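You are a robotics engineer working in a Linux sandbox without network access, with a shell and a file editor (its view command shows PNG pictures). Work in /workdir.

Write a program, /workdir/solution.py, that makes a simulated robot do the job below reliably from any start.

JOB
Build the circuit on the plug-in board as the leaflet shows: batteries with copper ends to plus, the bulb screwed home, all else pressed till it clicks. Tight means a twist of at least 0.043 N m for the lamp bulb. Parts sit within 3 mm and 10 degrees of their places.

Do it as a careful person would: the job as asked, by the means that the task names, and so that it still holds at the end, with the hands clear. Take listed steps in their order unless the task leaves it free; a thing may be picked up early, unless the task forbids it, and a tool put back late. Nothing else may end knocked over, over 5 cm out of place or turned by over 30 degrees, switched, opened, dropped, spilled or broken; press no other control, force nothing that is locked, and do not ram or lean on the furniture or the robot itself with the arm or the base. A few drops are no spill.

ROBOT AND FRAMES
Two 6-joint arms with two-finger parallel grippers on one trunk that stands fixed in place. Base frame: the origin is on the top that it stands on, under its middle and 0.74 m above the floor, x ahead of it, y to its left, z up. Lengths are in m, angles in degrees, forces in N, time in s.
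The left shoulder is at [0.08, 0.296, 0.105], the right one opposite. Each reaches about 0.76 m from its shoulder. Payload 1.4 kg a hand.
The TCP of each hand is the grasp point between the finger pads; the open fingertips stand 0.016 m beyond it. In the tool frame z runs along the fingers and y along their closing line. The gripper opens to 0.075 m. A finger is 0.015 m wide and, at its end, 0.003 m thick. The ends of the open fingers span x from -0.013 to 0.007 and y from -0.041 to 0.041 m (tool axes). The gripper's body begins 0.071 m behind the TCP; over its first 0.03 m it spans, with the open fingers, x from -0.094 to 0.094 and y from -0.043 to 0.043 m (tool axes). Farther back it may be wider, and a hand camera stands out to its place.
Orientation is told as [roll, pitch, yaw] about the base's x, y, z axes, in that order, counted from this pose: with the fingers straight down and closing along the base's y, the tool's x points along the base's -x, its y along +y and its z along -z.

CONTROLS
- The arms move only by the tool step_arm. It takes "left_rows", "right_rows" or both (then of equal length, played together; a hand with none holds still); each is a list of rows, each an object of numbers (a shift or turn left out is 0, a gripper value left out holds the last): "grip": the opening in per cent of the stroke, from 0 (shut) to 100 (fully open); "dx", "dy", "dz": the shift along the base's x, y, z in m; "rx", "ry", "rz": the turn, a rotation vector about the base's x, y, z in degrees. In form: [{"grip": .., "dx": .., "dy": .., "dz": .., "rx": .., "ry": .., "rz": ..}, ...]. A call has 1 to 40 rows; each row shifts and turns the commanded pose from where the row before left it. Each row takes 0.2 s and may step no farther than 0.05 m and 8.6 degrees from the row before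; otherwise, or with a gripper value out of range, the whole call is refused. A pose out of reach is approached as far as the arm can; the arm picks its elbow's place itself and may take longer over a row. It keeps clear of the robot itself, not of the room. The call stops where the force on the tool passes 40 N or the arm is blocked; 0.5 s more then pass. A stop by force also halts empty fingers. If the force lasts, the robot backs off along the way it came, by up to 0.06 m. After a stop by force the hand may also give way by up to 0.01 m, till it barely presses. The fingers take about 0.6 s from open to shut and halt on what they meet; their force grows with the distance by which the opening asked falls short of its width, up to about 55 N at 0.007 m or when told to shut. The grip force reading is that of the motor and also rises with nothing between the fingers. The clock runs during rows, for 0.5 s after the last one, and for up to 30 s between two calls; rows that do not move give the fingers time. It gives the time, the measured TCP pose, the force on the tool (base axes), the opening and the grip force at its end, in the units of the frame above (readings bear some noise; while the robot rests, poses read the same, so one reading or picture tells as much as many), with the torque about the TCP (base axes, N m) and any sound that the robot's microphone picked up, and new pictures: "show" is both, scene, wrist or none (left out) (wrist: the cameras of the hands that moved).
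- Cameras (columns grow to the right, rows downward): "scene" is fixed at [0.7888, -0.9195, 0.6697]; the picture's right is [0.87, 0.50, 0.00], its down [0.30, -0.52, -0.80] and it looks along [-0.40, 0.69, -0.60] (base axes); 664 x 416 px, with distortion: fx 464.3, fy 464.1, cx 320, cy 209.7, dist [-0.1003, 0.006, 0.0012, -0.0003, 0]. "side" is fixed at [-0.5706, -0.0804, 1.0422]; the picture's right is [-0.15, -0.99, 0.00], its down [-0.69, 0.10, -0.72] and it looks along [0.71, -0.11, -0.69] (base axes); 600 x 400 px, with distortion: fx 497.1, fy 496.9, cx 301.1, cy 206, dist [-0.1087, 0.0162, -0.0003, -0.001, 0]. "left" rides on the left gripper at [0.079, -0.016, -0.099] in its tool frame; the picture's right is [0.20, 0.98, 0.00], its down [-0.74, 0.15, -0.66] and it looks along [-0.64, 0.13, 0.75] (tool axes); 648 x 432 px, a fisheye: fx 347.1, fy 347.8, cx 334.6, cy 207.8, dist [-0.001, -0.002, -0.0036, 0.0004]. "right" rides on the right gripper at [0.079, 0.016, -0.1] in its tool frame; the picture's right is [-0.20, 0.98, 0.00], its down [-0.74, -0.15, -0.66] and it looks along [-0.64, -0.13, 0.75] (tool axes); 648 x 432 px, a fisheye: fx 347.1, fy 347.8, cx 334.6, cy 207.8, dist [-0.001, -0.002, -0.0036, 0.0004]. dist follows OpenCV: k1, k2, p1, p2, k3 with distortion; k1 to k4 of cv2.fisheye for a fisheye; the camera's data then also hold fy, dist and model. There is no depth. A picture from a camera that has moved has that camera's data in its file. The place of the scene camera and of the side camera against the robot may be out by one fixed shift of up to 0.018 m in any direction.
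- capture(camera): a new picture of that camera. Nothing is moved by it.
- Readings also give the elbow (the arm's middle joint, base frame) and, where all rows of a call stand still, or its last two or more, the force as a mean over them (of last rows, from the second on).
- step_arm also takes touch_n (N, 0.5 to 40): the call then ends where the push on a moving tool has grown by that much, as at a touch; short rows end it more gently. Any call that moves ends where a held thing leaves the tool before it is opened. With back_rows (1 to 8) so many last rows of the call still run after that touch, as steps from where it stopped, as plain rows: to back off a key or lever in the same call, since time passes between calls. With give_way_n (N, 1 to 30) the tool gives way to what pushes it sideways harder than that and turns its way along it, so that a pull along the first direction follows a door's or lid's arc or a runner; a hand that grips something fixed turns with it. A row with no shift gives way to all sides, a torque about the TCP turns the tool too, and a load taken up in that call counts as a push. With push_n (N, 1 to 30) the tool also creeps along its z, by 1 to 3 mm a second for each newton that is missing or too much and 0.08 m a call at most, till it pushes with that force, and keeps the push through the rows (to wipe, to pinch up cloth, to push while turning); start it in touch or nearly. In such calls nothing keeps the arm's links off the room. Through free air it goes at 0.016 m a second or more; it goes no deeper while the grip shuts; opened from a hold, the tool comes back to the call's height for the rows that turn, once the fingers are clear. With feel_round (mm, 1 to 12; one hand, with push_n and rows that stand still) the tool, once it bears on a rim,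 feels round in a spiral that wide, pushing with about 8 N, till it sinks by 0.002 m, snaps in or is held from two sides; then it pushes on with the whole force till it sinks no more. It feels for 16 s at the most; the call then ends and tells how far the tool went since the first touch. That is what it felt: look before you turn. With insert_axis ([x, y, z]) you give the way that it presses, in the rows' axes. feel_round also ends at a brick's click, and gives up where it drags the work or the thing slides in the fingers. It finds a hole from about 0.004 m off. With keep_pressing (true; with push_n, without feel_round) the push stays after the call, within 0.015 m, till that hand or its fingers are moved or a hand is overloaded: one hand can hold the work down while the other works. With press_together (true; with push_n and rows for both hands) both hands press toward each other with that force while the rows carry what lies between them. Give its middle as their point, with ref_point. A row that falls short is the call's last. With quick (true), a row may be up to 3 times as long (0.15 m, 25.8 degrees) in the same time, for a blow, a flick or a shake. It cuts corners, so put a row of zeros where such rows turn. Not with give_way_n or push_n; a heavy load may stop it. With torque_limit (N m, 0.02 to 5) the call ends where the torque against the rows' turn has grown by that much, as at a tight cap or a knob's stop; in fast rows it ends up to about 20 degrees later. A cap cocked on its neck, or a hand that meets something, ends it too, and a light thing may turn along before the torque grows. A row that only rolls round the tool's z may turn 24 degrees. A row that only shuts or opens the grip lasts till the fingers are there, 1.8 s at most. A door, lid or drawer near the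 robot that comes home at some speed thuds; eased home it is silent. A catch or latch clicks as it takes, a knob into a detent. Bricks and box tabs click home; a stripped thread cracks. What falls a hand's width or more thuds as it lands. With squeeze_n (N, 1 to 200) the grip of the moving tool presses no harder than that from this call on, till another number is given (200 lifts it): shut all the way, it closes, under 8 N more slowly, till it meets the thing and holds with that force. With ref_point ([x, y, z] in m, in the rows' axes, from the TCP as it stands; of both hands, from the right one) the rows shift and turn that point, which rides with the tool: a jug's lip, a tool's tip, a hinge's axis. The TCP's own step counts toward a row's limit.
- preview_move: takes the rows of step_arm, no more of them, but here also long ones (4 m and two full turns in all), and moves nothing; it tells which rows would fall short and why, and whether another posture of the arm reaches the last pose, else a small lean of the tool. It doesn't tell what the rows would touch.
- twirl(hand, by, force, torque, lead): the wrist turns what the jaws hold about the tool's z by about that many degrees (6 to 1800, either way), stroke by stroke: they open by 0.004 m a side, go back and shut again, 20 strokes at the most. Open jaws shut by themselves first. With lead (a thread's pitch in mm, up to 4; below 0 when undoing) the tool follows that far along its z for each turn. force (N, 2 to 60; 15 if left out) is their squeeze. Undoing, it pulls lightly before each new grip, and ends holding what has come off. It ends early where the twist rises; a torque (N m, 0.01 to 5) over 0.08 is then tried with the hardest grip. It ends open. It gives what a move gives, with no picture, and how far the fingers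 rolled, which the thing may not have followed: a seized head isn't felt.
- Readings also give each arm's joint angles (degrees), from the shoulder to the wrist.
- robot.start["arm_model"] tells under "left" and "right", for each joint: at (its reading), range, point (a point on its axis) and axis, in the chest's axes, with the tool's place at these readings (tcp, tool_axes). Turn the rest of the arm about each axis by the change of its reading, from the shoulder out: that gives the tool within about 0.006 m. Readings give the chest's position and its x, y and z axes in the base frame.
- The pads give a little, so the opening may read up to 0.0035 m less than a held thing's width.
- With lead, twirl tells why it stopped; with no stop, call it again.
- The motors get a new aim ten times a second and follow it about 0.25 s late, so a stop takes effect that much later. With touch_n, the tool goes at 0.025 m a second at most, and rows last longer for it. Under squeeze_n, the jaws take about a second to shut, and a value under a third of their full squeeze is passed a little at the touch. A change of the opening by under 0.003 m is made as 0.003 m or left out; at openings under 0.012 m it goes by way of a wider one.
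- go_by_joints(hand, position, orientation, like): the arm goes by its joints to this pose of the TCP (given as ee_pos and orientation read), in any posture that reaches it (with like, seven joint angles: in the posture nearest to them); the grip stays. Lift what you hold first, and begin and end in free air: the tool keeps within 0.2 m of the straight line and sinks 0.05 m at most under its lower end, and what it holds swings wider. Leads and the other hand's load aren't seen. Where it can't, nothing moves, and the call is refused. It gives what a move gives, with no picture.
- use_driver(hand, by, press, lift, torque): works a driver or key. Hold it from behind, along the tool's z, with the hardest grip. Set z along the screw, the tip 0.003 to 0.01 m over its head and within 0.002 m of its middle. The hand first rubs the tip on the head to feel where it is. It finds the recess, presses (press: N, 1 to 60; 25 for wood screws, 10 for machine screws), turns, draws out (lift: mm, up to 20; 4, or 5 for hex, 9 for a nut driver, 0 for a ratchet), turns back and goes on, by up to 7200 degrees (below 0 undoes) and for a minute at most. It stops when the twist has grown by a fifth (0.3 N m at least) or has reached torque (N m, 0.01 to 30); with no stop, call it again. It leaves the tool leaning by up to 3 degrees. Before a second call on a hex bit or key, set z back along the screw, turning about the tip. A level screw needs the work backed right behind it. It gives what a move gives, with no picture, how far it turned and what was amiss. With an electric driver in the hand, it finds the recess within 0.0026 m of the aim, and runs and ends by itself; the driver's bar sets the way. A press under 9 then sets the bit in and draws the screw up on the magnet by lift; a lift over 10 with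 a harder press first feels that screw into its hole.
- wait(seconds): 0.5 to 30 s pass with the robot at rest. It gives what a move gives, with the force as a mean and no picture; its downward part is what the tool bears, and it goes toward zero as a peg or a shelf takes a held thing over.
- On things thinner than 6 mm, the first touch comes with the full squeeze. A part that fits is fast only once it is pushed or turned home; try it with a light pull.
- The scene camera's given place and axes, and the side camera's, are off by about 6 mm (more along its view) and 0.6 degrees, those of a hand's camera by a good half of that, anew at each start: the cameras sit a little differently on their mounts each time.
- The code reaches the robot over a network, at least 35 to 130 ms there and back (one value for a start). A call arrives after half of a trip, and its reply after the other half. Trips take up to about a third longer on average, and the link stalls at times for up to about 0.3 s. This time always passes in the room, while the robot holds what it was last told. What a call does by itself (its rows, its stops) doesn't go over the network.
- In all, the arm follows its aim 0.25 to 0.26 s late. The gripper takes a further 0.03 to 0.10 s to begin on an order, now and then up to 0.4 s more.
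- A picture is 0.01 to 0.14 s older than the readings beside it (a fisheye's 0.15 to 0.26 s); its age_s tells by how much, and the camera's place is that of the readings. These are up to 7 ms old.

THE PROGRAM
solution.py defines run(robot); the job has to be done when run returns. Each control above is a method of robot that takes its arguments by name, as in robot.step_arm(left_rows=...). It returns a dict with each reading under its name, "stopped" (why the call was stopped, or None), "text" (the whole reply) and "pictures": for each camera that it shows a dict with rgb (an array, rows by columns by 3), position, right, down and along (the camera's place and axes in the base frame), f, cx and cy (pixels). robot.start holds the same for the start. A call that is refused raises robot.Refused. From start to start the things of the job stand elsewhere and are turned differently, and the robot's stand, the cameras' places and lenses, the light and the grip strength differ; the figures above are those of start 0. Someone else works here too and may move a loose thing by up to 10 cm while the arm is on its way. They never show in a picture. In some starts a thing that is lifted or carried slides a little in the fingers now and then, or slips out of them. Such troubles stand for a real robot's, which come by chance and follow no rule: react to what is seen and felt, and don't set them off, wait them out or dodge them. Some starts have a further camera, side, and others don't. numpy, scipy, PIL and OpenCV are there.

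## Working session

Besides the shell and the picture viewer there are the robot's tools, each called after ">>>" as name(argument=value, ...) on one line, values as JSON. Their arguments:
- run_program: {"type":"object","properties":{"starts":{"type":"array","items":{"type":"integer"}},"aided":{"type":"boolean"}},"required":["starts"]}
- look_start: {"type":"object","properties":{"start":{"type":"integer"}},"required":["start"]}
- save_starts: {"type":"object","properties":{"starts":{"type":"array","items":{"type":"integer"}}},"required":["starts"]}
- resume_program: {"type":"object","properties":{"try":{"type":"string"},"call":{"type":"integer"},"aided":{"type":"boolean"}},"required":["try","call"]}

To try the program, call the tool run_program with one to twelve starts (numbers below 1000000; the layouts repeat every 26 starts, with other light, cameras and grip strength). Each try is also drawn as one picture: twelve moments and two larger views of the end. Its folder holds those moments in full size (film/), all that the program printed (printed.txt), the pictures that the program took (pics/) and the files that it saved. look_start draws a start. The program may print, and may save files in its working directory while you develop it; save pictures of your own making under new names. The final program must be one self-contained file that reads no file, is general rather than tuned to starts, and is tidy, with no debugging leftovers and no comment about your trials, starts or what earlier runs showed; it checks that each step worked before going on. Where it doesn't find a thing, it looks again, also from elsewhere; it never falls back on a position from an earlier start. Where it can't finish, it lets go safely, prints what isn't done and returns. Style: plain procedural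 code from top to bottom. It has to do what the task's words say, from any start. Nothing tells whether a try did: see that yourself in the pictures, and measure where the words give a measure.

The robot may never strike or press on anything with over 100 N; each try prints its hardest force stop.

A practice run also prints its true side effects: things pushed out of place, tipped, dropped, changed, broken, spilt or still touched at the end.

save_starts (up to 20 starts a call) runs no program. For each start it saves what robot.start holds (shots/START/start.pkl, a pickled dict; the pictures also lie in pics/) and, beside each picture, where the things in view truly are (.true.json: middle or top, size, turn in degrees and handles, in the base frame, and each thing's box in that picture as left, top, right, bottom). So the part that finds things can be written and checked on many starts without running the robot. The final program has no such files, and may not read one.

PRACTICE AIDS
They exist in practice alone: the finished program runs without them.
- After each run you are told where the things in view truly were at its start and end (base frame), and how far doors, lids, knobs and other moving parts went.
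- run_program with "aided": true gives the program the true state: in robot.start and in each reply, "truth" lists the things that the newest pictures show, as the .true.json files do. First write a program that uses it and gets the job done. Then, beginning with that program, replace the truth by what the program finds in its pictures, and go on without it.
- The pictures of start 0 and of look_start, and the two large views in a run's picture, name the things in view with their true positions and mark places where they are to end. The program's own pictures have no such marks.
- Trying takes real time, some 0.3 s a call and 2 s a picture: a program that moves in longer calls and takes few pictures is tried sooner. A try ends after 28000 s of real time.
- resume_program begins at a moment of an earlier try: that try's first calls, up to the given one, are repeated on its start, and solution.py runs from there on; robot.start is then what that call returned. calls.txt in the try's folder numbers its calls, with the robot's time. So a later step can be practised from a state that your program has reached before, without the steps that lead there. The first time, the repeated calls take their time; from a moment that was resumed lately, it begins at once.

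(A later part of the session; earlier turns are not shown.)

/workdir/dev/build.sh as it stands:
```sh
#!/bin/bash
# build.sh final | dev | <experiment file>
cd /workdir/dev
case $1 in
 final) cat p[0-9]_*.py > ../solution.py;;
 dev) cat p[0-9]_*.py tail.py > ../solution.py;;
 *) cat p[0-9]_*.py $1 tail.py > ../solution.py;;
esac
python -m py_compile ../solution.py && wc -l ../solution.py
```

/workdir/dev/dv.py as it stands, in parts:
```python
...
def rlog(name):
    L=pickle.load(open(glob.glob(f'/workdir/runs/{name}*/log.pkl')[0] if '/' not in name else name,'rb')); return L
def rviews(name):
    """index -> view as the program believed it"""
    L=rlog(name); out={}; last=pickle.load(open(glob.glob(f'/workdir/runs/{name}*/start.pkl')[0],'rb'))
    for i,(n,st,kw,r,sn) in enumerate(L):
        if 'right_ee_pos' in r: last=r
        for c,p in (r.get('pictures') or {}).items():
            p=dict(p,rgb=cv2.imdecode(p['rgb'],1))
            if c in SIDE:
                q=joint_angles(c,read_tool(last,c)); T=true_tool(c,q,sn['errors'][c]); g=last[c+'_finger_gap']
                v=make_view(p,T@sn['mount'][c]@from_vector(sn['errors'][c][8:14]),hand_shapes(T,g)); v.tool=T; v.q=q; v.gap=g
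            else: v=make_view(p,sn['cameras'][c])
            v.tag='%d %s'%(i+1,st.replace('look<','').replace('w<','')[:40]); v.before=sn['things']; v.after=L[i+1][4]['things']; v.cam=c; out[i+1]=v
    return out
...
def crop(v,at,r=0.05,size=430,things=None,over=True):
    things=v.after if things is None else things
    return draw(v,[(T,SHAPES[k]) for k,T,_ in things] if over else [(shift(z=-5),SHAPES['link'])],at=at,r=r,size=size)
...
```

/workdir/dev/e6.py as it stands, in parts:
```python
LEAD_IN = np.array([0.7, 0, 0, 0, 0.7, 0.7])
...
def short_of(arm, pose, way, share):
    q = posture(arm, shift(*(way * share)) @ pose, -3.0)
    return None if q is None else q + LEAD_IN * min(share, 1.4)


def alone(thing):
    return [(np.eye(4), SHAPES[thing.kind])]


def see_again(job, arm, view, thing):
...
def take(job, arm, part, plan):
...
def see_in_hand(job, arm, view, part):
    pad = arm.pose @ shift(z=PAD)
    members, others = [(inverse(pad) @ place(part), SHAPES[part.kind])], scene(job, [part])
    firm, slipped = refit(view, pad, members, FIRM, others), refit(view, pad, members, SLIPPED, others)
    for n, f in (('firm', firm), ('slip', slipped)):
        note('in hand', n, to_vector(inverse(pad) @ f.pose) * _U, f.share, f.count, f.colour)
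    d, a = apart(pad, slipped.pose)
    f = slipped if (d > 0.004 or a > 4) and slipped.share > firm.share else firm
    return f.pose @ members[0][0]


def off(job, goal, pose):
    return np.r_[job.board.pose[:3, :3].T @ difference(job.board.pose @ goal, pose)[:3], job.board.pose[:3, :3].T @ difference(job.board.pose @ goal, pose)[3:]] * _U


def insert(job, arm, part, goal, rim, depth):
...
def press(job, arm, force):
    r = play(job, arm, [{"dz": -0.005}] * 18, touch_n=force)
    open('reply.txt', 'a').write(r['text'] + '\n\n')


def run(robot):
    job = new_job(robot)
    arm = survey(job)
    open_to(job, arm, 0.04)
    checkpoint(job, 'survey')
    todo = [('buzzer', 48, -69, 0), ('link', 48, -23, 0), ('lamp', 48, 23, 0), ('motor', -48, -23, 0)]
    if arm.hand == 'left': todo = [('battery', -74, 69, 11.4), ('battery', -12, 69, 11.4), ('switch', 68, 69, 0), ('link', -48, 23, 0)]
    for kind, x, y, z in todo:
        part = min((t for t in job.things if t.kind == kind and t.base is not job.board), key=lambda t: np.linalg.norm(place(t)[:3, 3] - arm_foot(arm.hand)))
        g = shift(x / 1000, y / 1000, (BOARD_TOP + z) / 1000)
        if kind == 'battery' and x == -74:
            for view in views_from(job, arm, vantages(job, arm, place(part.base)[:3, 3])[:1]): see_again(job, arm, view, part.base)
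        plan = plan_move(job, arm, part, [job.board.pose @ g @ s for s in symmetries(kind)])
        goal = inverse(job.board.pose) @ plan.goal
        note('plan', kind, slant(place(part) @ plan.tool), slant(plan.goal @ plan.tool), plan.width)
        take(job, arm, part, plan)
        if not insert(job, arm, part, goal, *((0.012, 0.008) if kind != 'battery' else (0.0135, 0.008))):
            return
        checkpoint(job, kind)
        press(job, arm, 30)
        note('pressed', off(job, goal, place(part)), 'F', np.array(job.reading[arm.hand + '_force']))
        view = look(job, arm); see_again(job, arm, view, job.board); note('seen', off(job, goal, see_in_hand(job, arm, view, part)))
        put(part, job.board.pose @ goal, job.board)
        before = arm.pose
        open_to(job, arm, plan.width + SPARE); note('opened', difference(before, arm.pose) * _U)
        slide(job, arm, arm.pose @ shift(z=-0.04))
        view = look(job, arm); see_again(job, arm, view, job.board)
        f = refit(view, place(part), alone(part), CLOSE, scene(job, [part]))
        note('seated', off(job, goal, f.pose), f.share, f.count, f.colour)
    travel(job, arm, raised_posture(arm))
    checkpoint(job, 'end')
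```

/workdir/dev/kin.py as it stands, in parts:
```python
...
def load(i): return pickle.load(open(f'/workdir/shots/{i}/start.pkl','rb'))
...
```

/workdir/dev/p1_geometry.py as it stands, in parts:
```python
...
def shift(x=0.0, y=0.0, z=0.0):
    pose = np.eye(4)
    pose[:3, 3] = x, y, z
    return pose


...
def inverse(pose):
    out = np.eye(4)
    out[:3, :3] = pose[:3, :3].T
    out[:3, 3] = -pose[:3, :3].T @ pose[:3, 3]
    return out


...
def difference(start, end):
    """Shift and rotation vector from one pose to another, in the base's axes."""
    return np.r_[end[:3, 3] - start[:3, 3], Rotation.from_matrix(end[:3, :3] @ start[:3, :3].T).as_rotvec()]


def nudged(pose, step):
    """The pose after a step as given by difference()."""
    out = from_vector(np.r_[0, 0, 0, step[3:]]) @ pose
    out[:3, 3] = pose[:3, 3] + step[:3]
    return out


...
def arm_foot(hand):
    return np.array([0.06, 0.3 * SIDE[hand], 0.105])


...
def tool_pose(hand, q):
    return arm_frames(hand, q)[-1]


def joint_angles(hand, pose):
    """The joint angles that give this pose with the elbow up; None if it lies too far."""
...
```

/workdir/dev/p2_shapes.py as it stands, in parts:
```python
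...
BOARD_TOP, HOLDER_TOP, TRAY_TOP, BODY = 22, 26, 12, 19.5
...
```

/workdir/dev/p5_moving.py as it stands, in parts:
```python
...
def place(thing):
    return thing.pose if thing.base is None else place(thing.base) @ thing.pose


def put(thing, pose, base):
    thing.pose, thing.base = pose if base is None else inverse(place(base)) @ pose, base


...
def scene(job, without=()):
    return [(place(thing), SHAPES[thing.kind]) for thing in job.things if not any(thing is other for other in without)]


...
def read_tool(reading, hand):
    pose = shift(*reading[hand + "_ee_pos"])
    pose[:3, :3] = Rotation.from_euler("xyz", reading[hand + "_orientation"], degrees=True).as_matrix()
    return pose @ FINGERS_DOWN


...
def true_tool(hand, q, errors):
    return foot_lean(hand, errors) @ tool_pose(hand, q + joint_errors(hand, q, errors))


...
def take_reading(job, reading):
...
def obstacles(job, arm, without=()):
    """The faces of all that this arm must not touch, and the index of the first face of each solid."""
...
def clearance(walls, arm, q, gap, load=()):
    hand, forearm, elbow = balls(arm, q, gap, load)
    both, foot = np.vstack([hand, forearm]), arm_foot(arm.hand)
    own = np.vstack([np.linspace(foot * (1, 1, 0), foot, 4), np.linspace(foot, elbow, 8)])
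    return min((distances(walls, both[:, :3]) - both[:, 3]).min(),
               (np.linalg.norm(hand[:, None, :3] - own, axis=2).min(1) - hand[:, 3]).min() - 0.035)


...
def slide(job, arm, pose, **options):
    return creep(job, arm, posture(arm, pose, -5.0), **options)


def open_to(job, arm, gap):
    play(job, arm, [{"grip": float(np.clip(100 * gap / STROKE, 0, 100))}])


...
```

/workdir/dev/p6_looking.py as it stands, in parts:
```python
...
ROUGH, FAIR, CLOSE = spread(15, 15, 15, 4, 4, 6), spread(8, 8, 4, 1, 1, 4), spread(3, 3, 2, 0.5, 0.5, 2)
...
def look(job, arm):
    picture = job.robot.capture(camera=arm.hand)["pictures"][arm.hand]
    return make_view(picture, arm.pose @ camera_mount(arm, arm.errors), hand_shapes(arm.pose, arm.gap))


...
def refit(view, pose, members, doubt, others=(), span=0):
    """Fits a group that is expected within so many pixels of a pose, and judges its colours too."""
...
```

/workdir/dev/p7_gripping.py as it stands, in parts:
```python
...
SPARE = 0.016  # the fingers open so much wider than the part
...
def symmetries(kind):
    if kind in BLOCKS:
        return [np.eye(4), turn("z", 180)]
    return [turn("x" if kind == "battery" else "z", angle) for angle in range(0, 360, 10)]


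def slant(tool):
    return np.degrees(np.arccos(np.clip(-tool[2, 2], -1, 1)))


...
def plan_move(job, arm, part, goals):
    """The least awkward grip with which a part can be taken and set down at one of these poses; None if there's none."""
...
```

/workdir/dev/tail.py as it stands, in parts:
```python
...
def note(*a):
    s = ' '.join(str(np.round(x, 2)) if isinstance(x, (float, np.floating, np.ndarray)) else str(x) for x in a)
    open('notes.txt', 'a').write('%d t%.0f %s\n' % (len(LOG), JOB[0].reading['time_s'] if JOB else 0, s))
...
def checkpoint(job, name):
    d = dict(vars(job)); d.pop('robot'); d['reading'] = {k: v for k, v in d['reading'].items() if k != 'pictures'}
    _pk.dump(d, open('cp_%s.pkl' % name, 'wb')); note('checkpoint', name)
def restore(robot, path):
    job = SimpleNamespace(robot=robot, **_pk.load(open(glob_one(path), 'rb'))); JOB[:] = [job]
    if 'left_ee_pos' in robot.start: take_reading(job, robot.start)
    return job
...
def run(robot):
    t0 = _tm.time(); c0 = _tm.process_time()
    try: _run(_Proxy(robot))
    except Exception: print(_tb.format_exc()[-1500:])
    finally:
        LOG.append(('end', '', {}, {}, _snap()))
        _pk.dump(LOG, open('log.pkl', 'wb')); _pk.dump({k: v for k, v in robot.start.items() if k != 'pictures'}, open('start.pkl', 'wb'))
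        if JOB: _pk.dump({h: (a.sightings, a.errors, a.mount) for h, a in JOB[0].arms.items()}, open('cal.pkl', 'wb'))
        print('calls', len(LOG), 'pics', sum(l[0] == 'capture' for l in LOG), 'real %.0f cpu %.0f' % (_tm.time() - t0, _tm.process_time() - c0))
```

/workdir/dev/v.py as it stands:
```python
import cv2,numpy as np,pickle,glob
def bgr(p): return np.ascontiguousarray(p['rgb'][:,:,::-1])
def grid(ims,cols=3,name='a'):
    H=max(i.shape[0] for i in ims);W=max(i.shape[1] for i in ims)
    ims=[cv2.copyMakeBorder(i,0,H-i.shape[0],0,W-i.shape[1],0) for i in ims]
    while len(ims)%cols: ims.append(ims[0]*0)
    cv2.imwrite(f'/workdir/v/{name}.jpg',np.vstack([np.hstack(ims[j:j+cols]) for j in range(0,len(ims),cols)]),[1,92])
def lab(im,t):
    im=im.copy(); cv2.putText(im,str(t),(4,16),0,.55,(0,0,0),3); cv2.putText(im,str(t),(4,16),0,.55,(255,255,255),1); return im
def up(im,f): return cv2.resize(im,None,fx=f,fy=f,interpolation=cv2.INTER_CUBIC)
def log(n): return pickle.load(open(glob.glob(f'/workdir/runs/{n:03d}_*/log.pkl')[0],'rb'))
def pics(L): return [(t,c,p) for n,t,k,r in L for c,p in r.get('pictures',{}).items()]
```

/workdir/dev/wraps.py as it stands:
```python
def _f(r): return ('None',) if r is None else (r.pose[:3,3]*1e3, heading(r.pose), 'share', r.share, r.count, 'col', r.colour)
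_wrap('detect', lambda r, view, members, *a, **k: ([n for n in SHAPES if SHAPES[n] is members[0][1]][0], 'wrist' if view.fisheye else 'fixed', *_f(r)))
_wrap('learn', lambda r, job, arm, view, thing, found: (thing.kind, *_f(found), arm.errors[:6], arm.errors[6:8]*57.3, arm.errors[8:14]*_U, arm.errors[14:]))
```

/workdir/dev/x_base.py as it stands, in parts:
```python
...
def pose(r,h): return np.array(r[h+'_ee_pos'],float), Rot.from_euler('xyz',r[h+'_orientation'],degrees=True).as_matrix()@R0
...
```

```bash
cd /workdir/dev
sed -i "s/    except Exception: print(_tb.format_exc()\[-1500:\])/    except Exception:\n        print(_tb.format_exc()[-900:])\n        if JOB: checkpoint(JOB[0], 'fail')/" tail.py
cat >> dv.py <<'EOF'
def cp(path): return SimpleNamespace(robot=None,**pickle.load(open(sorted(glob.glob('/workdir/runs/'+path))[-1],'rb')))
EOF
cat > t26.py <<'EOF'
from dv import *
exec(open('e6.py').read())
job=cp('011_start13/cp_survey.pkl'); arm=job.arms['left']; L=rlog('011_start13')
h=[t for t in job.things if t.kind=='battery holder'][0]; h.pose=[T for k,T,b in L[-1][4]['things'] if k=='battery holder'][0]
take_reading(job,L[-2][3])
part=min((t for t in job.things if t.kind == 'battery'), key=lambda t: np.linalg.norm(place(t)[:3, 3] - arm_foot(arm.hand)))
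plan=plan_move(job,arm,part,[job.board.pose@shift(-.074,.069,.0334)@s for s in symmetries('battery')])
S=place(part)@plan.tool; W=obstacles(job,arm)
print(job.arms['right'].q, arm.q, clearance(W,arm,arm.q,arm.gap))
for sh in (0,.5,1,1.4):
    q=short_of(arm,S,-.03*S[:3,2],sh); print(q, None if q is None else clearance(W,arm,q,arm.gap))
EOF
python t26.py
python - <<'EOF'
s=open('/workdir/dev/e6.py').read()
s=s[:s.index('def run(robot)')]+'''def run(robot):
    job = restore(robot, '011_start0/cp_end.pkl'); arm = job.arms['right']
    for kind, x, y, z, rim, depth in (('propeller', -48, -23, 44, 0.012, 0.006), ('bulb', 48, 23, 24, 0.007, 0.005)):
        part = [t for t in job.things if t.kind == kind][0]
        g = shift(x / 1000, y / 1000, (BOARD_TOP + z) / 1000)
        plan = plan_move(job, arm, part, [job.board.pose @ g @ s for s in symmetries(kind)])
        goal = inverse(job.board.pose) @ plan.goal
        note('plan', kind, slant(place(part) @ plan.tool), slant(plan.goal @ plan.tool), plan.width)
        take(job, arm, part, plan)
        checkpoint(job, kind + '_held')
        if not insert(job, arm, part, goal, rim, depth):
            return
        checkpoint(job, kind)
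        if kind == 'bulb':
            break
        press(job, arm, 25)
        note('pressed', off(job, goal, place(part)), 'F', np.array(job.reading[arm.hand + '_force']))
        view = look(job, arm); see_again(job, arm, view, job.board); note('seen', off(job, goal, see_in_hand(job, arm, view, part)))
        put(part, place(part), job.board)
        before = arm.pose
        open_to(job, arm, plan.width + SPARE); note('opened', difference(before, arm.pose) * _U)
        slide(job, arm, arm.pose @ shift(z=-0.04))
        view = look(job, arm); see_again(job, arm, view, job.board)
        f = refit(view, place(part), alone(part), CLOSE, scene(job, [part]))
        note('seated', off(job, goal, f.pose), f.share, f.count, f.colour)
'''
s=s.replace("f = slipped if (d > 0.004 or a > 4) and slipped.share > firm.share else firm","f = slipped if (d > 0.005 or a > 6) and slipped.share > firm.share + 0.1 else firm")
open('/workdir/dev/e7.py','w').write(s)
EOF
./build.sh e7.py; tail -3 ../runs/011_start0/calls.txt
```

```text
[ 10.3171 -15.4858  45.7781  79.4081  90.3868   0.1743] [ 78.8636  20.726   77.5296  70.2044  80.3264 -42.0645] 0.02367789343004789
[ 78.1301  33.312   83.8658  66.2045  77.1384 113.5762] 0.005108936898788512
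[ 78.0102  32.9303  81.0827  69.4736  77.5391 113.4472] 0.011621374608452596
[ 77.894   32.7394  78.0314  72.8194  77.9404 113.3221] 0.02350612155333344
[ 77.8037  32.7334  75.3781  75.5607  78.2617 113.2249] 0.02934121700573289
1286 ../solution.py
112 176.7 s step_arm
113 176.8 s capture
114 180.6 s step_arm
```

>>> resume_program(try="011_start0", call=114)

```text
start 0: the program ran to its end; ended at 262 s after 62 calls; force stops 0; side effects: circuit bulb is still touched; picture: runs/012_start0/film.png
truly, at the start (base frame, m): circuit board middle [0.374, -0.196, 0.02], turned -59.0 degrees; battery middle [0.623, -0.493, 0.023], turned -63.0 degrees; battery middle [0.663, -0.473, 0.023], turned -63.0 degrees; switch block middle [0.552, -0.417, 0.035], turned -45.0 degrees; link block middle [0.142, -0.126, 0.03], turned -47.0 degrees; lamp block middle [0.495, -0.36, 0.036], turned -45.0 degrees; motor block middle [0.127, -0.044, 0.048], turned -47.0 degrees; link block middle [0.552, -0.304, 0.03], turned -45.0 degrees; link block middle [0.609, -0.36, 0.03], turned -45.0 degrees; buzzer block middle [0.208, -0.064, 0.035], turned -47.0 degrees; lamp bulb middle [0.212, 0.105, 0.03], turned -38.0 degrees; toy propeller middle [0.249, 0.145, 0.023], turned -38.0 degrees; bulb holder middle [0.234, 0.133, 0.011], turned -38.0 degrees; leaflet middle [0.618, -0.042, 0.133], turned -37.0 degrees; small block holder middle [0.151, -0.07, 0.013], turned -47.0 degrees
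truly, at the end (base frame, m): circuit board middle [0.367, -0.2, 0.02], turned -59.0 degrees; battery middle [0.623, -0.493, 0.023], turned -63.0 degrees; battery middle [0.663, -0.473, 0.023], turned -63.0 degrees; switch block middle [0.552, -0.417, 0.035], turned -45.0 degrees; link block middle [0.372, -0.253, 0.026], turned 121.0 degrees; lamp block middle [0.411, -0.229, 0.032], turned -59.0 degrees; motor block middle [0.323, -0.17, 0.044], turned -59.0 degrees; link block middle [0.552, -0.304, 0.03], turned -45.0 degrees; link block middle [0.609, -0.36, 0.03], turned -45.0 degrees; buzzer block middle [0.332, -0.276, 0.031], turned 121.0 degrees; lamp bulb middle [0.411, -0.233, 0.071], turned -132.0 degrees; toy propeller middle [0.318, -0.169, 0.08], turned 166.0 degrees; large block holder middle [0.552, -0.36, 0.013], turned -45.0 degrees; leaflet middle [0.618, -0.042, 0.133], turned -37.0 degrees; small block holder middle [0.151, -0.07, 0.013], turned -47.0 degrees; battery holder middle [0.642, -0.484, 0.011], turned -63.0 degrees
calls 63 pics 20 real 151 cpu 11
```

```bash
cd /workdir/runs/012_start0; cat > /workdir/dev/nn.sh <<'EOF'
#!/bin/bash
# nn.sh run [from pattern]
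cd /workdir/runs/$1* ; sed -n "/${2:-.}/,\$p" notes.txt | sed "s/the force on the tool changed by as much as was asked; the commanded pose now lies on the row's line, as far along as the tool got/TOUCH/g; s/  */ /g; s/\[ /[/g" | cut -c1-${3:-190}
EOF
chmod +x /workdir/dev/nn.sh; /workdir/dev/nn.sh 012
```

```text
0 t181 plan propeller 0.0 0.21 0.01
3 t187 see_again bulb holder [-4.62 5.42 -1.76 0.03 0.23 -0.61] 0.58 318 0.99 z -1.76
3 t187 detect bulb holder wrist [241.53 127.5 -1.76] -39.28 share 0.59 317 col 0.96
5 t189 see_again bulb holder [1.19 0.07 0.21 -0.34 -0.16 -0.02] 0.62 348 0.98 z -1.55
5 t189 part [1.44 0.86 2.61 -0.08 -0.11 -0.89] 0.33 142 1.0
6 t191 at grip [-2.1 0.08 0.71 -0.21 0.17 -0.15]
7 t192 gap 14.0 54.7 [-1.81 0.04 0.47 0.13 -0.21 -0.02]
8 t194 lifted gap 14.0
8 t194 checkpoint propeller_held
12 t201 see_again board [0.81 0.69 -0.93 -0.05 -0.07 -0.03] 0.71 1522 0.84 z -0.16
12 t201 in hand firm [0.13 0.93 0.1 -0.01 0. 0.01] 0.53 104 0.92
12 t201 in hand slip [0.09 0.94 -0.23 -0.04 1.69 0.05] 0.52 108 0.93
12 t201 part off [-1.59 -3.17 42.07 0.12 -1.06 -0.21]
13 t203 lag [0.45 0.18 -0.26 0.01 0.26 0.56] [-2.73 1.15 22. 0.02 -0.66 -0.11]
14 t203 see_again board [-0.73 0.8 -0.17 0.27 -0. -0. ] 0.71 1625 0.84 z -0.33
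14 t203 in hand firm [0.24 0.92 0.08 -0. -0. 0. ] 0.56 105 0.93
14 t203 in hand slip [0.53 0.96 -0.9 -0.05 2.13 0.05] 0.58 107 0.94
14 t203 part off [-1.98 0.65 22.29 -0.25 -0.66 -0.1 ]
15 t205 lag [-0.25 0.29 -0.39 0.27 -0.13 -0.06] [0.49 0.47 16.73 -0.18 -0.04 -0.19]
16 t207 descended [-1.13 0.63 4.92 -0.01 0.47 0.31] F [0.7 1.6 0.7]
17 t207 see_again board [0.01 -0.55 0.85 -0.12 0.08 0.09] 0.71 1690 0.79 z 0.51
17 t207 in hand firm [0.17 0.93 0.01 -0. 0. 0. ] 0.5 104 0.93
17 t207 in hand slip [0.8 0.95 -1.35 -0.01 1.18 0. ] 0.47 104 0.93
17 t207 contact [-1.28 1.18 4.04 0.11 0.39 0.23]
17 t207 checkpoint propeller
18 t207 ! play<press<run<run {'stopped': "stopped in row 10 (right hand): TOUCH", 'stopped in row 10 (right hand)': "TOUCH"}
18 t210 pressed [-3.1 0.86 0.16 2.99 0.28 0.38] F [0.8 -0.3 0.8]
19 t210 see_again board [-1.78 -0.32 -0.34 0.05 -0.03 0.44] 0.74 1779 0.79 z 0.17
19 t210 in hand firm [-0.02 0.18 0.05 -0. 0. 0. ] 0.49 103 0.93
19 t210 in hand slip [0.28 0.31 -0.83 -0.02 2.97 0.02] 0.45 110 0.93
19 t210 seen [-1.64 1.61 0.49 2.94 0.3 -0.06]
20 t210 ! play<open_to<run<run {'heard': 'snap'}
20 t212 opened [0.67 -0.1 0.18 0.18 -0.12 0.01]
22 t214 see_again board [0.79 0.27 0.52 0.08 0.04 -0.06] 0.67 1831 0.73 z 0.7
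22 t214 seated [-0.25 0.39 1.52 2.86 0.52 -4.18] 0.8 140 0.89
22 t214 plan bulb 0.32 0.03 0.02
26 t220 see_again bulb holder [-1.17 1.71 1.56 0.58 -1.7 0.1 ] 0.94 267 1.0 z -0.0
28 t222 see_again bulb holder [0.29 -0.89 -0.37 -0.23 -0.34 -0.01] 0.94 290 1.0 z -0.36
28 t222 part [1.25 0.03 1.64 -0. 0.01 0.09] 0.77 62 1.0
29 t223 at grip [-0.93 -1.21 1.76 -0.22 0.14 0.11]
30 t226 gap 18.8 15.2 [-0.93 -0.99 3.05 -0.42 0.23 0.3 ]
31 t227 lifted gap 18.8
31 t227 checkpoint bulb_held
33 t231 see_again board [1.13 -0.26 -0.52 -0.13 -0.21 0.03] 0.75 1452 0.78 z 0.18
33 t231 in hand firm [0.63 1.14 0.64 -0.01 -0. -0. ] 0.4 60 1.0
33 t231 in hand slip [2.99 1.31 -1.95 -0.03 -5.32 0. ] 0.66 53 0.98
33 t231 part off [-4.74 -0.84 35.8 -0.2 -0.94 0.32]
34 t233 lag [0.19 -0.1 -0.64 0.63 0.11 0.47] [-2.09 0.51 20.62 -0.01 -0.52 -0.28]
35 t233 see_again board [0.99 0.22 0.11 0.1 -0.01 -0.26] 0.75 1507 0.8 z 0.28
35 t233 in hand firm [0.13 1.12 0.18 -0. -0.01 -0. ] 0.38 63 1.0
35 t233 in hand slip [4.94 0.44 -4.95 -0.01 -4.18 0. ] 0.5 52 0.99
35 t233 part off [-0.93 -0.69 26.11 2.85 2.45 -0.01]
36 t234 lag [-0.14 -0.48 0.76 -0.64 -0.24 -0.25] [-0.4 -0.32 10.97 0.36 -0.01 0.1 ]
37 t236 descended [0.72 -0.14 5.8 0.02 0.1 -0.11] F [0.1 1.1 3.9]
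38 t236 see_again board [-0.56 -0.29 -0.33 -0.02 -0.01 0.07] 0.73 1625 0.83 z -0.04
38 t236 in hand firm [1.27 0.14 0.78 -0. -0. -0. ] 0.44 45 1.0
38 t236 in hand slip [4.45 0.31 -4.53 -0.03 -9.84 0. ] 0.8 40 0.99
38 t236 contact [-0.59 2.16 5.7 4.03 4.12 -0.18]
38 t236 MISS [-0.24 1.56 7. 4.03 4.12 -0.18]
40 t239 lag [0.15 0.2 -0.47 0.6 0.13 0.21] [-1.81 -0.03 18.48 -0.34 -0.54 -0. ]
41 t239 see_again board [0.03 -0.86 0.76 -0.07 0.06 -0.05] 0.7 1538 0.86 z 0.72
41 t239 in hand firm [0.06 -0.06 -0. -0. 0. -0. ] 0.71 49 0.99
41 t239 in hand slip [1.57 1.04 -0.68 -0.06 4.34 -0.01] 0.76 51 0.95
41 t239 part off [-1.84 0.8 17.81 -0.28 -0.6 0.05]
42 t241 lag [0.13 0.25 -0.47 0.4 0.06 0.13] [-1.11 0.6 12.32 -0.19 -0.25 0.02]
43 t243 descended [-1.46 1.11 5.89 0.76 0.32 0.05] F [2.5 1.9 3.5]
44 t243 see_again board [0.67 0.27 -0.71 0.04 -0.07 0.03] 0.7 1612 0.83 z 0.01
44 t243 in hand firm [-0.28 -0.2 -0.29 -0. 0. -0. ] 0.09 45 0.97
44 t243 in hand slip [2.15 -0.46 2.98 0. 0.18 0. ] 0.94 48 1.0
44 t243 contact [-2.21 1.22 6.76 0.72 0.39 0.02]
44 t243 MISS [-2.16 1.13 7. 0.72 0.39 0.02]
46 t246 lag [0.03 0.21 -0.79 0.88 0.13 0.07] [-1.05 0.06 19.82 -0.33 -0.52 0.02]
47 t246 see_again board [-1.03 -0.57 0.56 -0.07 0.06 0.07] 0.7 1563 0.85 z 0.57
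47 t246 in hand firm [0.43 1.26 0.44 0. -0. 0. ] 0.22 49 0.96
47 t246 in hand slip [1.89 -0.58 3.86 0.07 -0.58 0.01] 0.89 56 1.0
47 t246 part off [-0.6 -0.75 18.97 -0.26 -0.58 -0.04]
48 t247 lag [-0.03 0.12 0.18 0.06 0.27 0.19] [0.18 -1.35 10.77 -0.38 -0.42 -0.17]
49 t249 descended [-0.94 0.3 8.48 0.17 -0.33 0.17] F [1.1 1.8 3.2]
50 t249 see_again board [1.1 0.85 -0.58 0.15 -0.06 -0.14] 0.71 1598 0.85 z -0.01
50 t249 in hand firm [-0.27 0.11 -0.23 -0. 0. 0. ] 0.07 45 0.97
50 t249 in hand slip [1.83 -0.45 3.52 0.03 -2.23 0. ] 0.93 45 1.0
50 t249 contact [-1.8 1.09 9.49 0.01 -0.28 0.31]
50 t249 MISS [-2.29 2.02 7. 0.01 -0.28 0.31]
52 t252 lag [0.11 0.37 -0.41 0.49 0.35 0.18] [-0.82 -0.1 17.45 -0.5 -0.73 0.01]
53 t252 see_again board [-0.06 -0.85 0.91 -0.11 0.05 -0.03] 0.7 1565 0.86 z 0.9
53 t252 in hand firm [-0.22 1.03 -0.16 -0. 0.01 0. ] 0.25 48 0.98
53 t252 in hand slip [-1.22 1.37 0.81 -0. 1.68 0. ] 0.3 54 0.98
53 t252 part off [-1.73 0.1 16.74 -0.4 -0.78 0.04]
54 t253 lag [-0.11 0.11 -0.21 0.17 0.05 -0.09] [0.36 0.14 12.02 -0.09 -0.22 0. ]
55 t255 descended [0.61 0.7 9.1 0.86 -0.44 0.11] F [2.7 1.4 3.3]
56 t255 see_again board [-0.12 0.96 -0.75 0.15 -0. -0.02] 0.71 1598 0.88 z 0.15
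56 t255 in hand firm [-0.11 0.33 -0.15 -0. 0.01 -0. ] 0.15 48 0.98
56 t255 in hand slip [1.74 -0.53 0.29 0.01 8.57 -0. ] 0.22 60 0.98
56 t255 contact [1.3 0.32 9.8 0.71 -0.44 0.13]
56 t255 MISS [0.76 1.41 7. 0.71 -0.44 0.13]
58 t258 lag [0.06 0.26 -0.13 0.03 0.03 0.06] [-1.36 0.78 16.32 -0.18 -0.45 0.05]
59 t258 see_again board [-1.09 -0.26 0.66 -0.08 -0.04 0.33] 0.71 1567 0.87 z 0.8
59 t258 in hand firm [-0.06 0.53 -0.05 -0. 0. -0. ] 0.17 48 0.99
59 t258 in hand slip [-2.12 1.62 0.67 0. 0.91 0. ] 0.3 47 1.0
59 t258 part off [-0.51 0.35 15.7 -0.11 -0.41 -0.28]
60 t260 lag [0.07 0.17 -0.21 0.17 0.17 0.5 ] [-0.57 0.12 11.8 -0.1 -0.41 -0.38]
61 t261 descended [-0.87 -0.07 6.41 -0.03 0.09 0.27] F [1.6 1. 2.5]
62 t261 see_again board [0.6 0.13 -0.59 0.07 0.04 -0.21] 0.71 1598 0.84 z 0.21
62 t261 in hand firm [0.08 0.32 0.06 -0. 0. -0. ] 0.02 48 1.0
62 t261 in hand slip [1.38 -0.58 -1.9 0. 13.51 -0. ] 0.22 69 0.98
62 t261 contact [3.57 -3.46 10.2 -9.6 -9.54 0.49]
62 t261 MISS [3.01 -2.33 7. -9.6 -9.54 0.49]
```

```bash
cd /workdir/dev; python - <<'EOF'
s=open('dv.py').read()
s=s.replace("""        if 'right_ee_pos' in r: last=r""","""        if 'right_ee_pos' in r: last=r
        if sn is None: continue""")
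open('dv.py','w').write(s)
EOF
cat > t21.py <<'EOF'
from dv import *
V=rviews('012_start0')
ims=[]
for k,kind,base in ((5,'propeller','bulb holder'),(14,'propeller','tool'),(19,'propeller','tool'),(22,'propeller','board'),(28,'bulb','bulb holder'),(33,'bulb','tool'),(35,'bulb','tool'),(38,'bulb','tool'),(44,'bulb','tool')):
    v=V[k]; T=[T for kk,T,b in v.after if kk==kind and b==base][0]; v.tag=k
    ims.append(crop(v,T[:3,3]+(0,0,.008),.036,size=400))
grid(ims,3)
EOF
python t21.py
```

```text
Traceback (most recent call last):
  File "/workdir/dev/t21.py", line 5, in <module>
    v=V[k]; T=[T for kk,T,b in v.after if kk==kind and b==base][0]; v.tag=k
              ~~~~~~~~~~~~~~~~~~~~~~~~~~~~~~~~~~~~~~~~~~~~~~~~~^^^
IndexError: list index out of range
```

View /workdir/v/a.jpg

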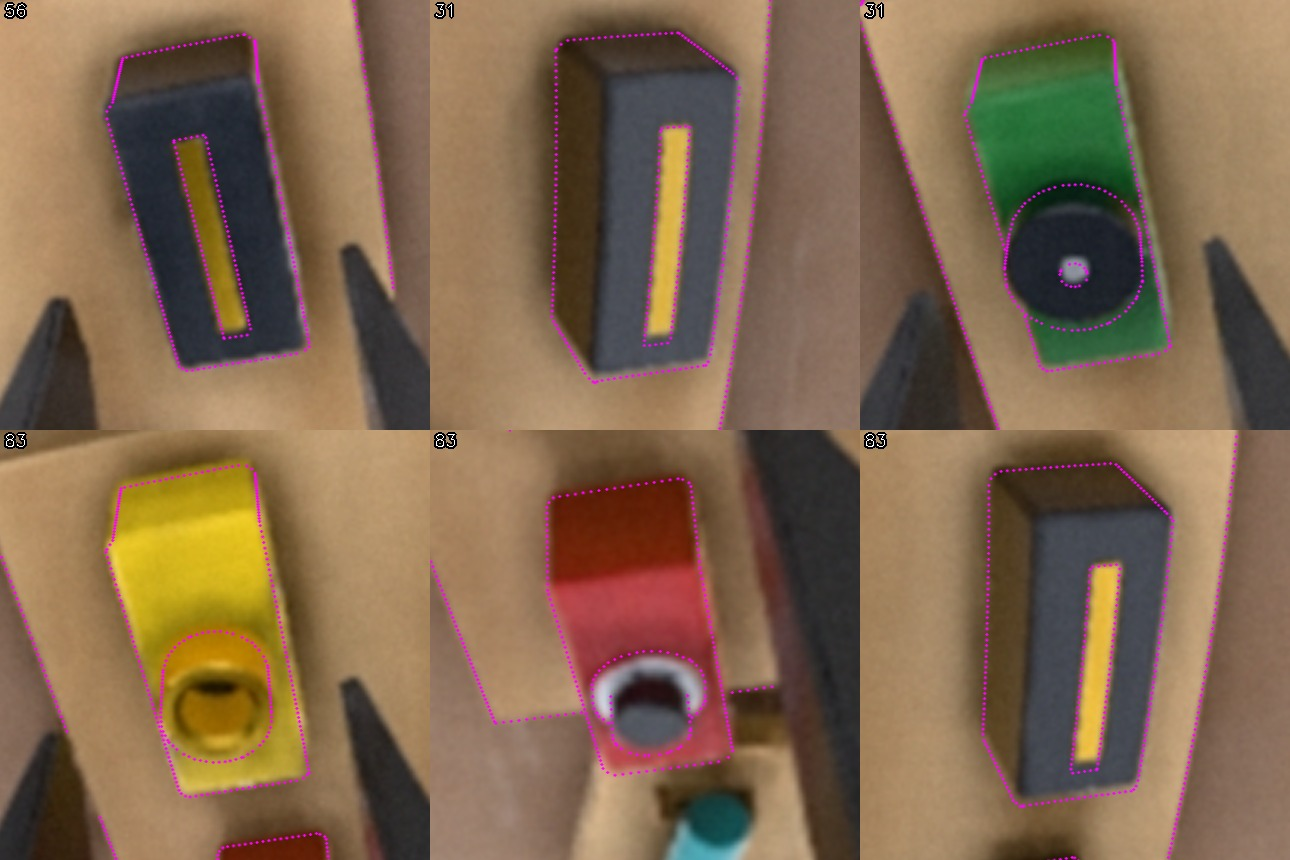

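```bash
cd /workdir/dev; rm -f ../v/a.jpg; sed -i "s/ if kk==kind and b==base\]/ if kk==kind]/" t21.py; python t21.py; ls ../v
```

```text
a.jpg
a.png
b.jpg
m0.png
m1.png
m2.png
```

View /workdir/v/a.jpg

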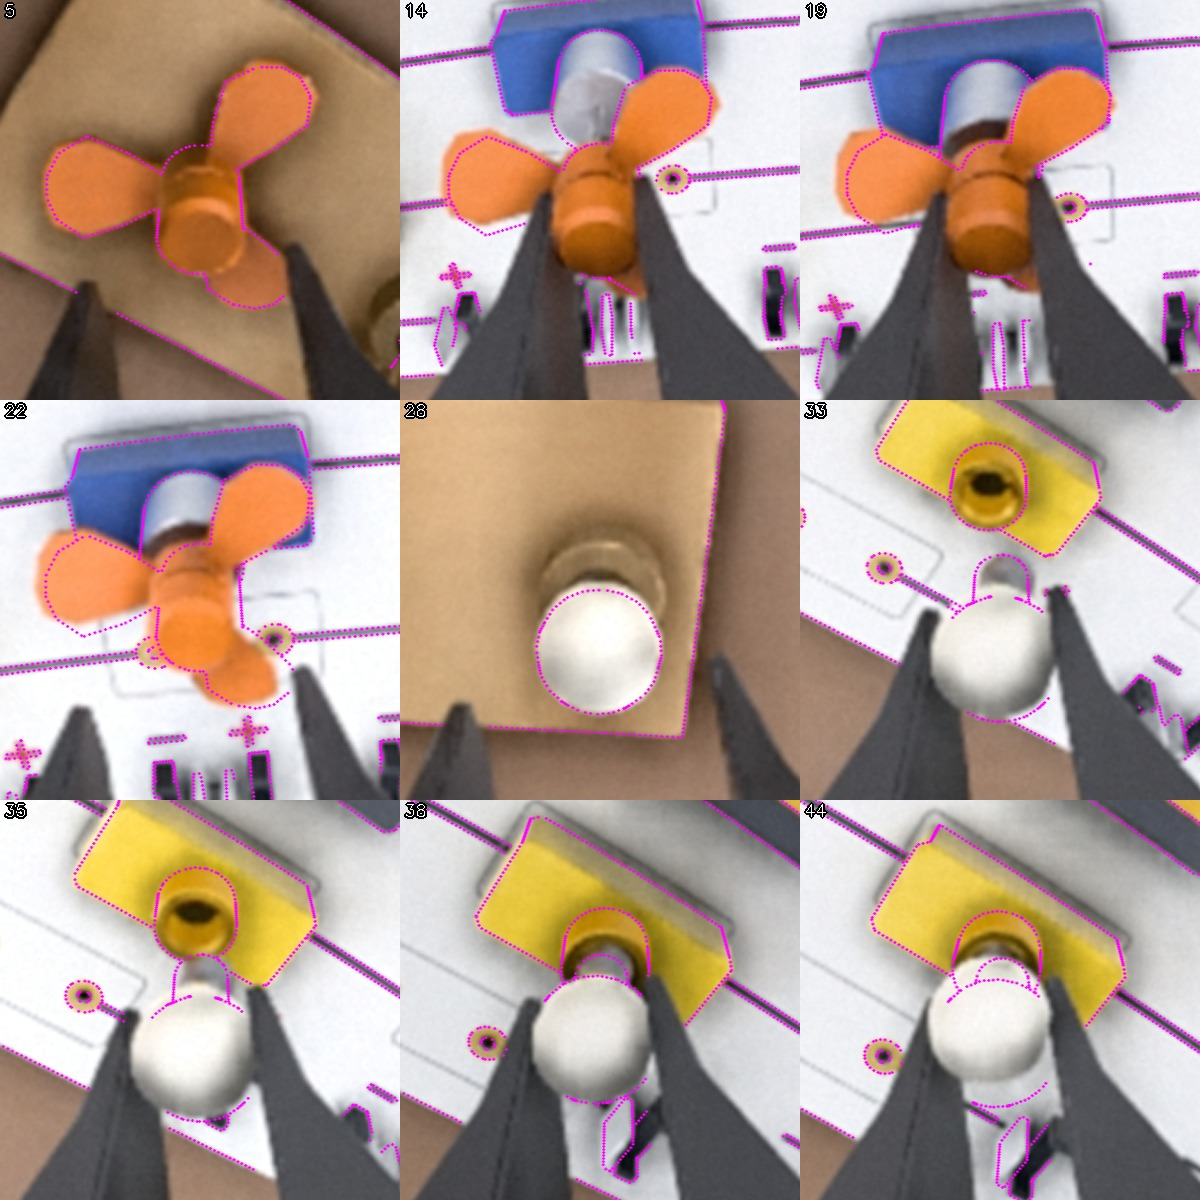

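```bash
cd /workdir/dev; cat > t27.py <<'EOF'
from dv import *
L=rlog('012_start0')
for i in (29,30,37,43,49,55,61):
    n,s,kw,r,sn=L[i-1]; q=joint_angles('right',read_tool(r,'right')); T=true_tool('right',q,sn['errors']['right']); print(i,T[:3,3]*1e3,r['right_force'],r['right_finger_gap'])
# stiffness
L=rlog('010_start0'); h='right'
def jac(h,q):
    T=tool_pose(h,q); return np.array([difference(T,tool_pose(h,q+1e-3*e)) for e in np.eye(6)]).T/np.radians(1e-3)
cmd=None; rows=[]
for i,(n,s,kw,r,sn) in enumerate(L[:62]):
    if n!='step_arm' or h+'_rows' not in kw or i<50: continue
    m=read_tool(r,h); qm=joint_angles(h,m)
    if cmd is None: cmd=m
    else:
        for row in kw[h+'_rows']: cmd=nudged(cmd,np.r_[[row.get(k,0) for k in ('dx','dy','dz')],np.radians([row.get(k,0) for k in ('rx','ry','rz')])])
    tau=jac(h,qm).T@np.r_[r[h+'_force'],r[h+'_ft_torque']]
    print(i+1,np.round(joint_angles(h,cmd)-qm,2),np.round(tau,2))
EOF
python t27.py
```

```text
29 [218.0518 102.522   43.7879] [1.2, 3.5, 1.5] 0.0358
30 [217.9953 102.2944  42.5017] [-0.1, 0.5, 1.0] 0.0188
37 [ 412.6177 -237.8223   77.8575] [0.1, 1.1, 3.9] 0.0188
43 [ 411.3499 -235.3117   76.9922] [2.5, 1.9, 3.5] 0.0184
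49 [ 411.7603 -235.6058   79.2315] [1.1, 1.8, 3.2] 0.0184
55 [ 411.9656 -239.7876   82.0878] [2.7, 1.4, 3.3] 0.0184
61 [ 410.2996 -238.1475   82.0977] [1.6, 1.0, 2.5] 0.0184
51 [0. 0. 0. 0. 0. 0.] [-0.01 -0.13 -0.56 -0.3   0.04 -0.04]
52 [ 0.04  0.01 -0.01 -0.01  0.    0.04] [-0.01 -0.22 -0.56 -0.22  0.07 -0.03]
54 [-0.37  0.39 -0.11 -0.28 -0.07  0.09] [-0.2  -0.18 -0.41 -0.11  0.21 -0.04]
55 [-0.38  0.46 -0.35 -0.04 -0.06  0.12] [ 0.13 -0.13  0.    0.18 -0.1   0.03]
57 [-0.13  0.33  0.72 -1.29  0.13  0.15] [-0.14 -0.91 -1.09  0.29  0.17  0.  ]
58 [-0.37  1.03  1.21 -2.09 -0.11  0.04] [ 0.13 -1.39 -2.01  0.3  -0.    0.08]
59 [-0.57  1.77  1.56 -2.76 -0.5  -0.23] [ 0.38 -2.1  -2.81  0.65 -0.1   0.18]
60 [-0.53  1.81  1.47 -3.48  0.12 -0.33] [ 0.39 -2.19 -2.84  0.58 -0.24  0.11]
61 [-0.31  0.11 -0.71  0.22  0.13 -0.01] [ 0.18  0.22  0.34 -0.03 -0.24  0.04]
62 [-0.32  0.3  -0.65  0.32  0.14  0.39] [-0.   -0.32 -1.08 -0.73 -0.01 -0.07]
```

```bash
cd /workdir/dev
python - <<'EOF'
s=open('/workdir/dev/e7.py').read()
s=s[:s.index('def run(robot)')]
open('/workdir/dev/ebase.py','w').write(s)
s+='''def run(robot):
    job = restore(robot, '012_start0/cp_bulb_held.pkl'); arm = job.arms['right']
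    def tell(r):
        note(' '.join(l for l in r['text'].split('\\n') if not l.startswith(('left', 'chest', 'right_elbow'))), 'true', arm.pose[:3, 3] * 1e3)
    tell(job.reading)
    for k in range(4):
        tell(take_reading(job, robot.twirl(hand='right', by=360, force=10, torque=0.06, lead=1.5)))
        look(job, arm)
    slide(job, arm, arm.pose @ shift(z=-0.03)); look(job, arm)
'''
open('/workdir/dev/e8.py','w').write(s)
EOF
./build.sh e8.py; sed -n '112,120p;148,153p' ../runs/012_start0/calls.txt
```

```text
1270 ../solution.py
112 176.7 s step_arm
113 176.8 s capture
114 180.6 s step_arm
115 181.8 s step_arm
116 187.2 s step_arm
117 187.3 s capture
118 189.2 s step_arm
119 189.3 s capture
120 190.7 s step_arm
148 232.6 s step_arm
149 232.7 s capture
150 234.4 s step_arm
151 236.1 s step_arm
152 236.2 s capture
153 237.9 s step_arm
```

>>> resume_program(try="012_start0", call=151)

```text
start 0: the program ran to its end; ended at 471 s after 10 calls; force stops 0; side effects: circuit holder is still touched; circuit bulb is still touched; picture: runs/013_start0/film.png
truly, at the start (base frame, m): circuit board middle [0.374, -0.196, 0.02], turned -59.0 degrees; battery middle [0.623, -0.493, 0.023], turned -63.0 degrees; battery middle [0.663, -0.473, 0.023], turned -63.0 degrees; switch block middle [0.552, -0.417, 0.035], turned -45.0 degrees; link block middle [0.142, -0.126, 0.03], turned -47.0 degrees; lamp block middle [0.495, -0.36, 0.036], turned -45.0 degrees; motor block middle [0.127, -0.044, 0.048], turned -47.0 degrees; link block middle [0.552, -0.304, 0.03], turned -45.0 degrees; link block middle [0.609, -0.36, 0.03], turned -45.0 degrees; buzzer block middle [0.208, -0.064, 0.035], turned -47.0 degrees; lamp bulb middle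 [0.212, 0.105, 0.03], turned -38.0 degrees; toy propeller middle [0.249, 0.145, 0.023], turned -38.0 degrees; bulb holder middle [0.234, 0.133, 0.011], turned -38.0 degrees; leaflet middle [0.618, -0.042, 0.133], turned -37.0 degrees; small block holder middle [0.151, -0.07, 0.013], turned -47.0 degrees
truly, at the end (base frame, m): circuit board middle [0.367, -0.199, 0.02], turned -59.0 degrees; battery middle [0.623, -0.493, 0.023], turned -63.0 degrees; battery middle [0.663, -0.473, 0.023], turned -63.0 degrees; switch block middle [0.552, -0.417, 0.035], turned -45.0 degrees; link block middle [0.372, -0.252, 0.026], turned 121.0 degrees; lamp block middle [0.412, -0.229, 0.032], turned -59.0 degrees; motor block middle [0.323, -0.17, 0.044], turned -59.0 degrees; link block middle [0.552, -0.304, 0.03], turned -45.0 degrees; link block middle [0.609, -0.36, 0.03], turned -45.0 degrees; buzzer block middle [0.333, -0.276, 0.031], turned 121.0 degrees; lamp bulb middle [0.412, -0.229, 0.066], turned -159.0 degrees; toy propeller middle [0.319, -0.169, 0.08], turned 167.0 degrees; large block holder middle [0.552, -0.36, 0.013], turned -45.0 degrees; leaflet middle [0.618, -0.042, 0.133], turned -37.0 degrees; small block holder middle [0.151, -0.07, 0.013], turned -47.0 degrees; battery holder middle [0.642, -0.484, 0.011], turned -63.0 degrees
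calls 11 pics 5 real 268 cpu 0
```

```bash
/workdir/dev/nn.sh 013 . 900
```

```text
0 t236 time_s: 236.1 right_ee_pos: [0.4105, -0.2267, 0.0762] right_orientation: [1.4, 1.2, 68.9] right_force: [0.5, 0.7, 2.9] right_ft_torque: [0.04, 0.03, 0.03] right_finger_gap: 0.0188 right_gripper_force: 9.9 right_joint angles: [17.4, 27.1, 0.0, 82.3, 72.4, 90.1, -51.5] right joints allow a turn about the tool's z of: [180.0, -60.0] true [412.82 -237.72 77.96]
1 t236 ! run<run<<module><_run_code {'stopped': 'the twist at the wrist rose to the torque asked for', 'fingers rolled': 27.0, 'strokes': 2}
1 t281 time_s: 280.8 right_ee_pos: [0.4138, -0.2263, 0.0803] right_orientation: [-2.7, 1.1, -4.5] right_force: [-1.6, 0.0, -0.4] right_mean force: [-1.32, -0.45, -0.5] right_ft_torque: [-0.03, 0.02, -0.01] right_finger_gap: 0.0748 right_gripper_force: 0.1 right_joint angles: [10.9, 31.8, 0.0, 74.2, 75.8, 92.3, 15.5] fingers rolled: 27.0 strokes: 2 stopped: the twist at the wrist rose to the torque asked for true [411.45 -239.75 80.54]
3 t281 ! run<run<<module><_run_code {'fingers rolled': 18.0, 'strokes': 2}
3 t348 time_s: 347.6 right_ee_pos: [0.4193, -0.2305, 0.0748] right_orientation: [-2.2, -1.9, -81.0] right_force: [1.1, 0.4, 0.9] right_mean force: [0.91, 0.06, 0.37] right_ft_torque: [-0.03, 0.02, 0.03] right_finger_gap: 0.075 right_gripper_force: 0.0 right_joint angles: [5.0, 23.5, 0.0, 87.2, 71.3, 92.1, 86.1] fingers rolled: 18.0 strokes: 2 true [411.66 -240.74 72.75]
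5 t348 ! run<run<<module><_run_code {'fingers rolled': 3.0, 'strokes': 3}
5 t413 time_s: 412.6 right_ee_pos: [0.4202, -0.238, 0.055] right_orientation: [-1.1, -2.0, -112.7] right_force: [0.6, -0.7, 0.1] right_mean force: [0.78, 0.22, 0.0] right_ft_torque: [-0.01, -0.03, 0.05] right_finger_gap: 0.075 right_gripper_force: 0.0 right_joint angles: [4.2, 19.0, 0.0, 98.0, 64.8, 91.3, 117.0] fingers rolled: 3.0 strokes: 3 true [412.21 -246.18 52.7 ]
7 t413 ! run<run<<module><_run_code {'stopped': 'the arm has no room for the strokes', 'fingers rolled': 3.0, 'strokes': 3}
7 t469 time_s: 468.6 right_ee_pos: [0.4206, -0.2408, 0.0431] right_orientation: [-2.0, -2.5, -112.6] right_force: [1.0, 0.1, 0.9] right_ft_torque: [-0.01, 0.02, 0.22] right_finger_gap: 0.0416 right_gripper_force: 8.8 right_joint angles: [3.8, 20.7, 0.0, 98.5, 63.7, 91.3, 116.4] fingers rolled: 3.0 strokes: 3 stopped: the arm has no room for the strokes true [412.52 -249.03 41.02]
9 t469 ! play<creep<slide<run {'stopped': 'stopped in row 4 (right hand): the held thing left the tool; the commanded pose is now the measured one', 'stopped in row 4 (right hand)': 'the held thing left the tool; the commanded pose is now the measured one'}
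```

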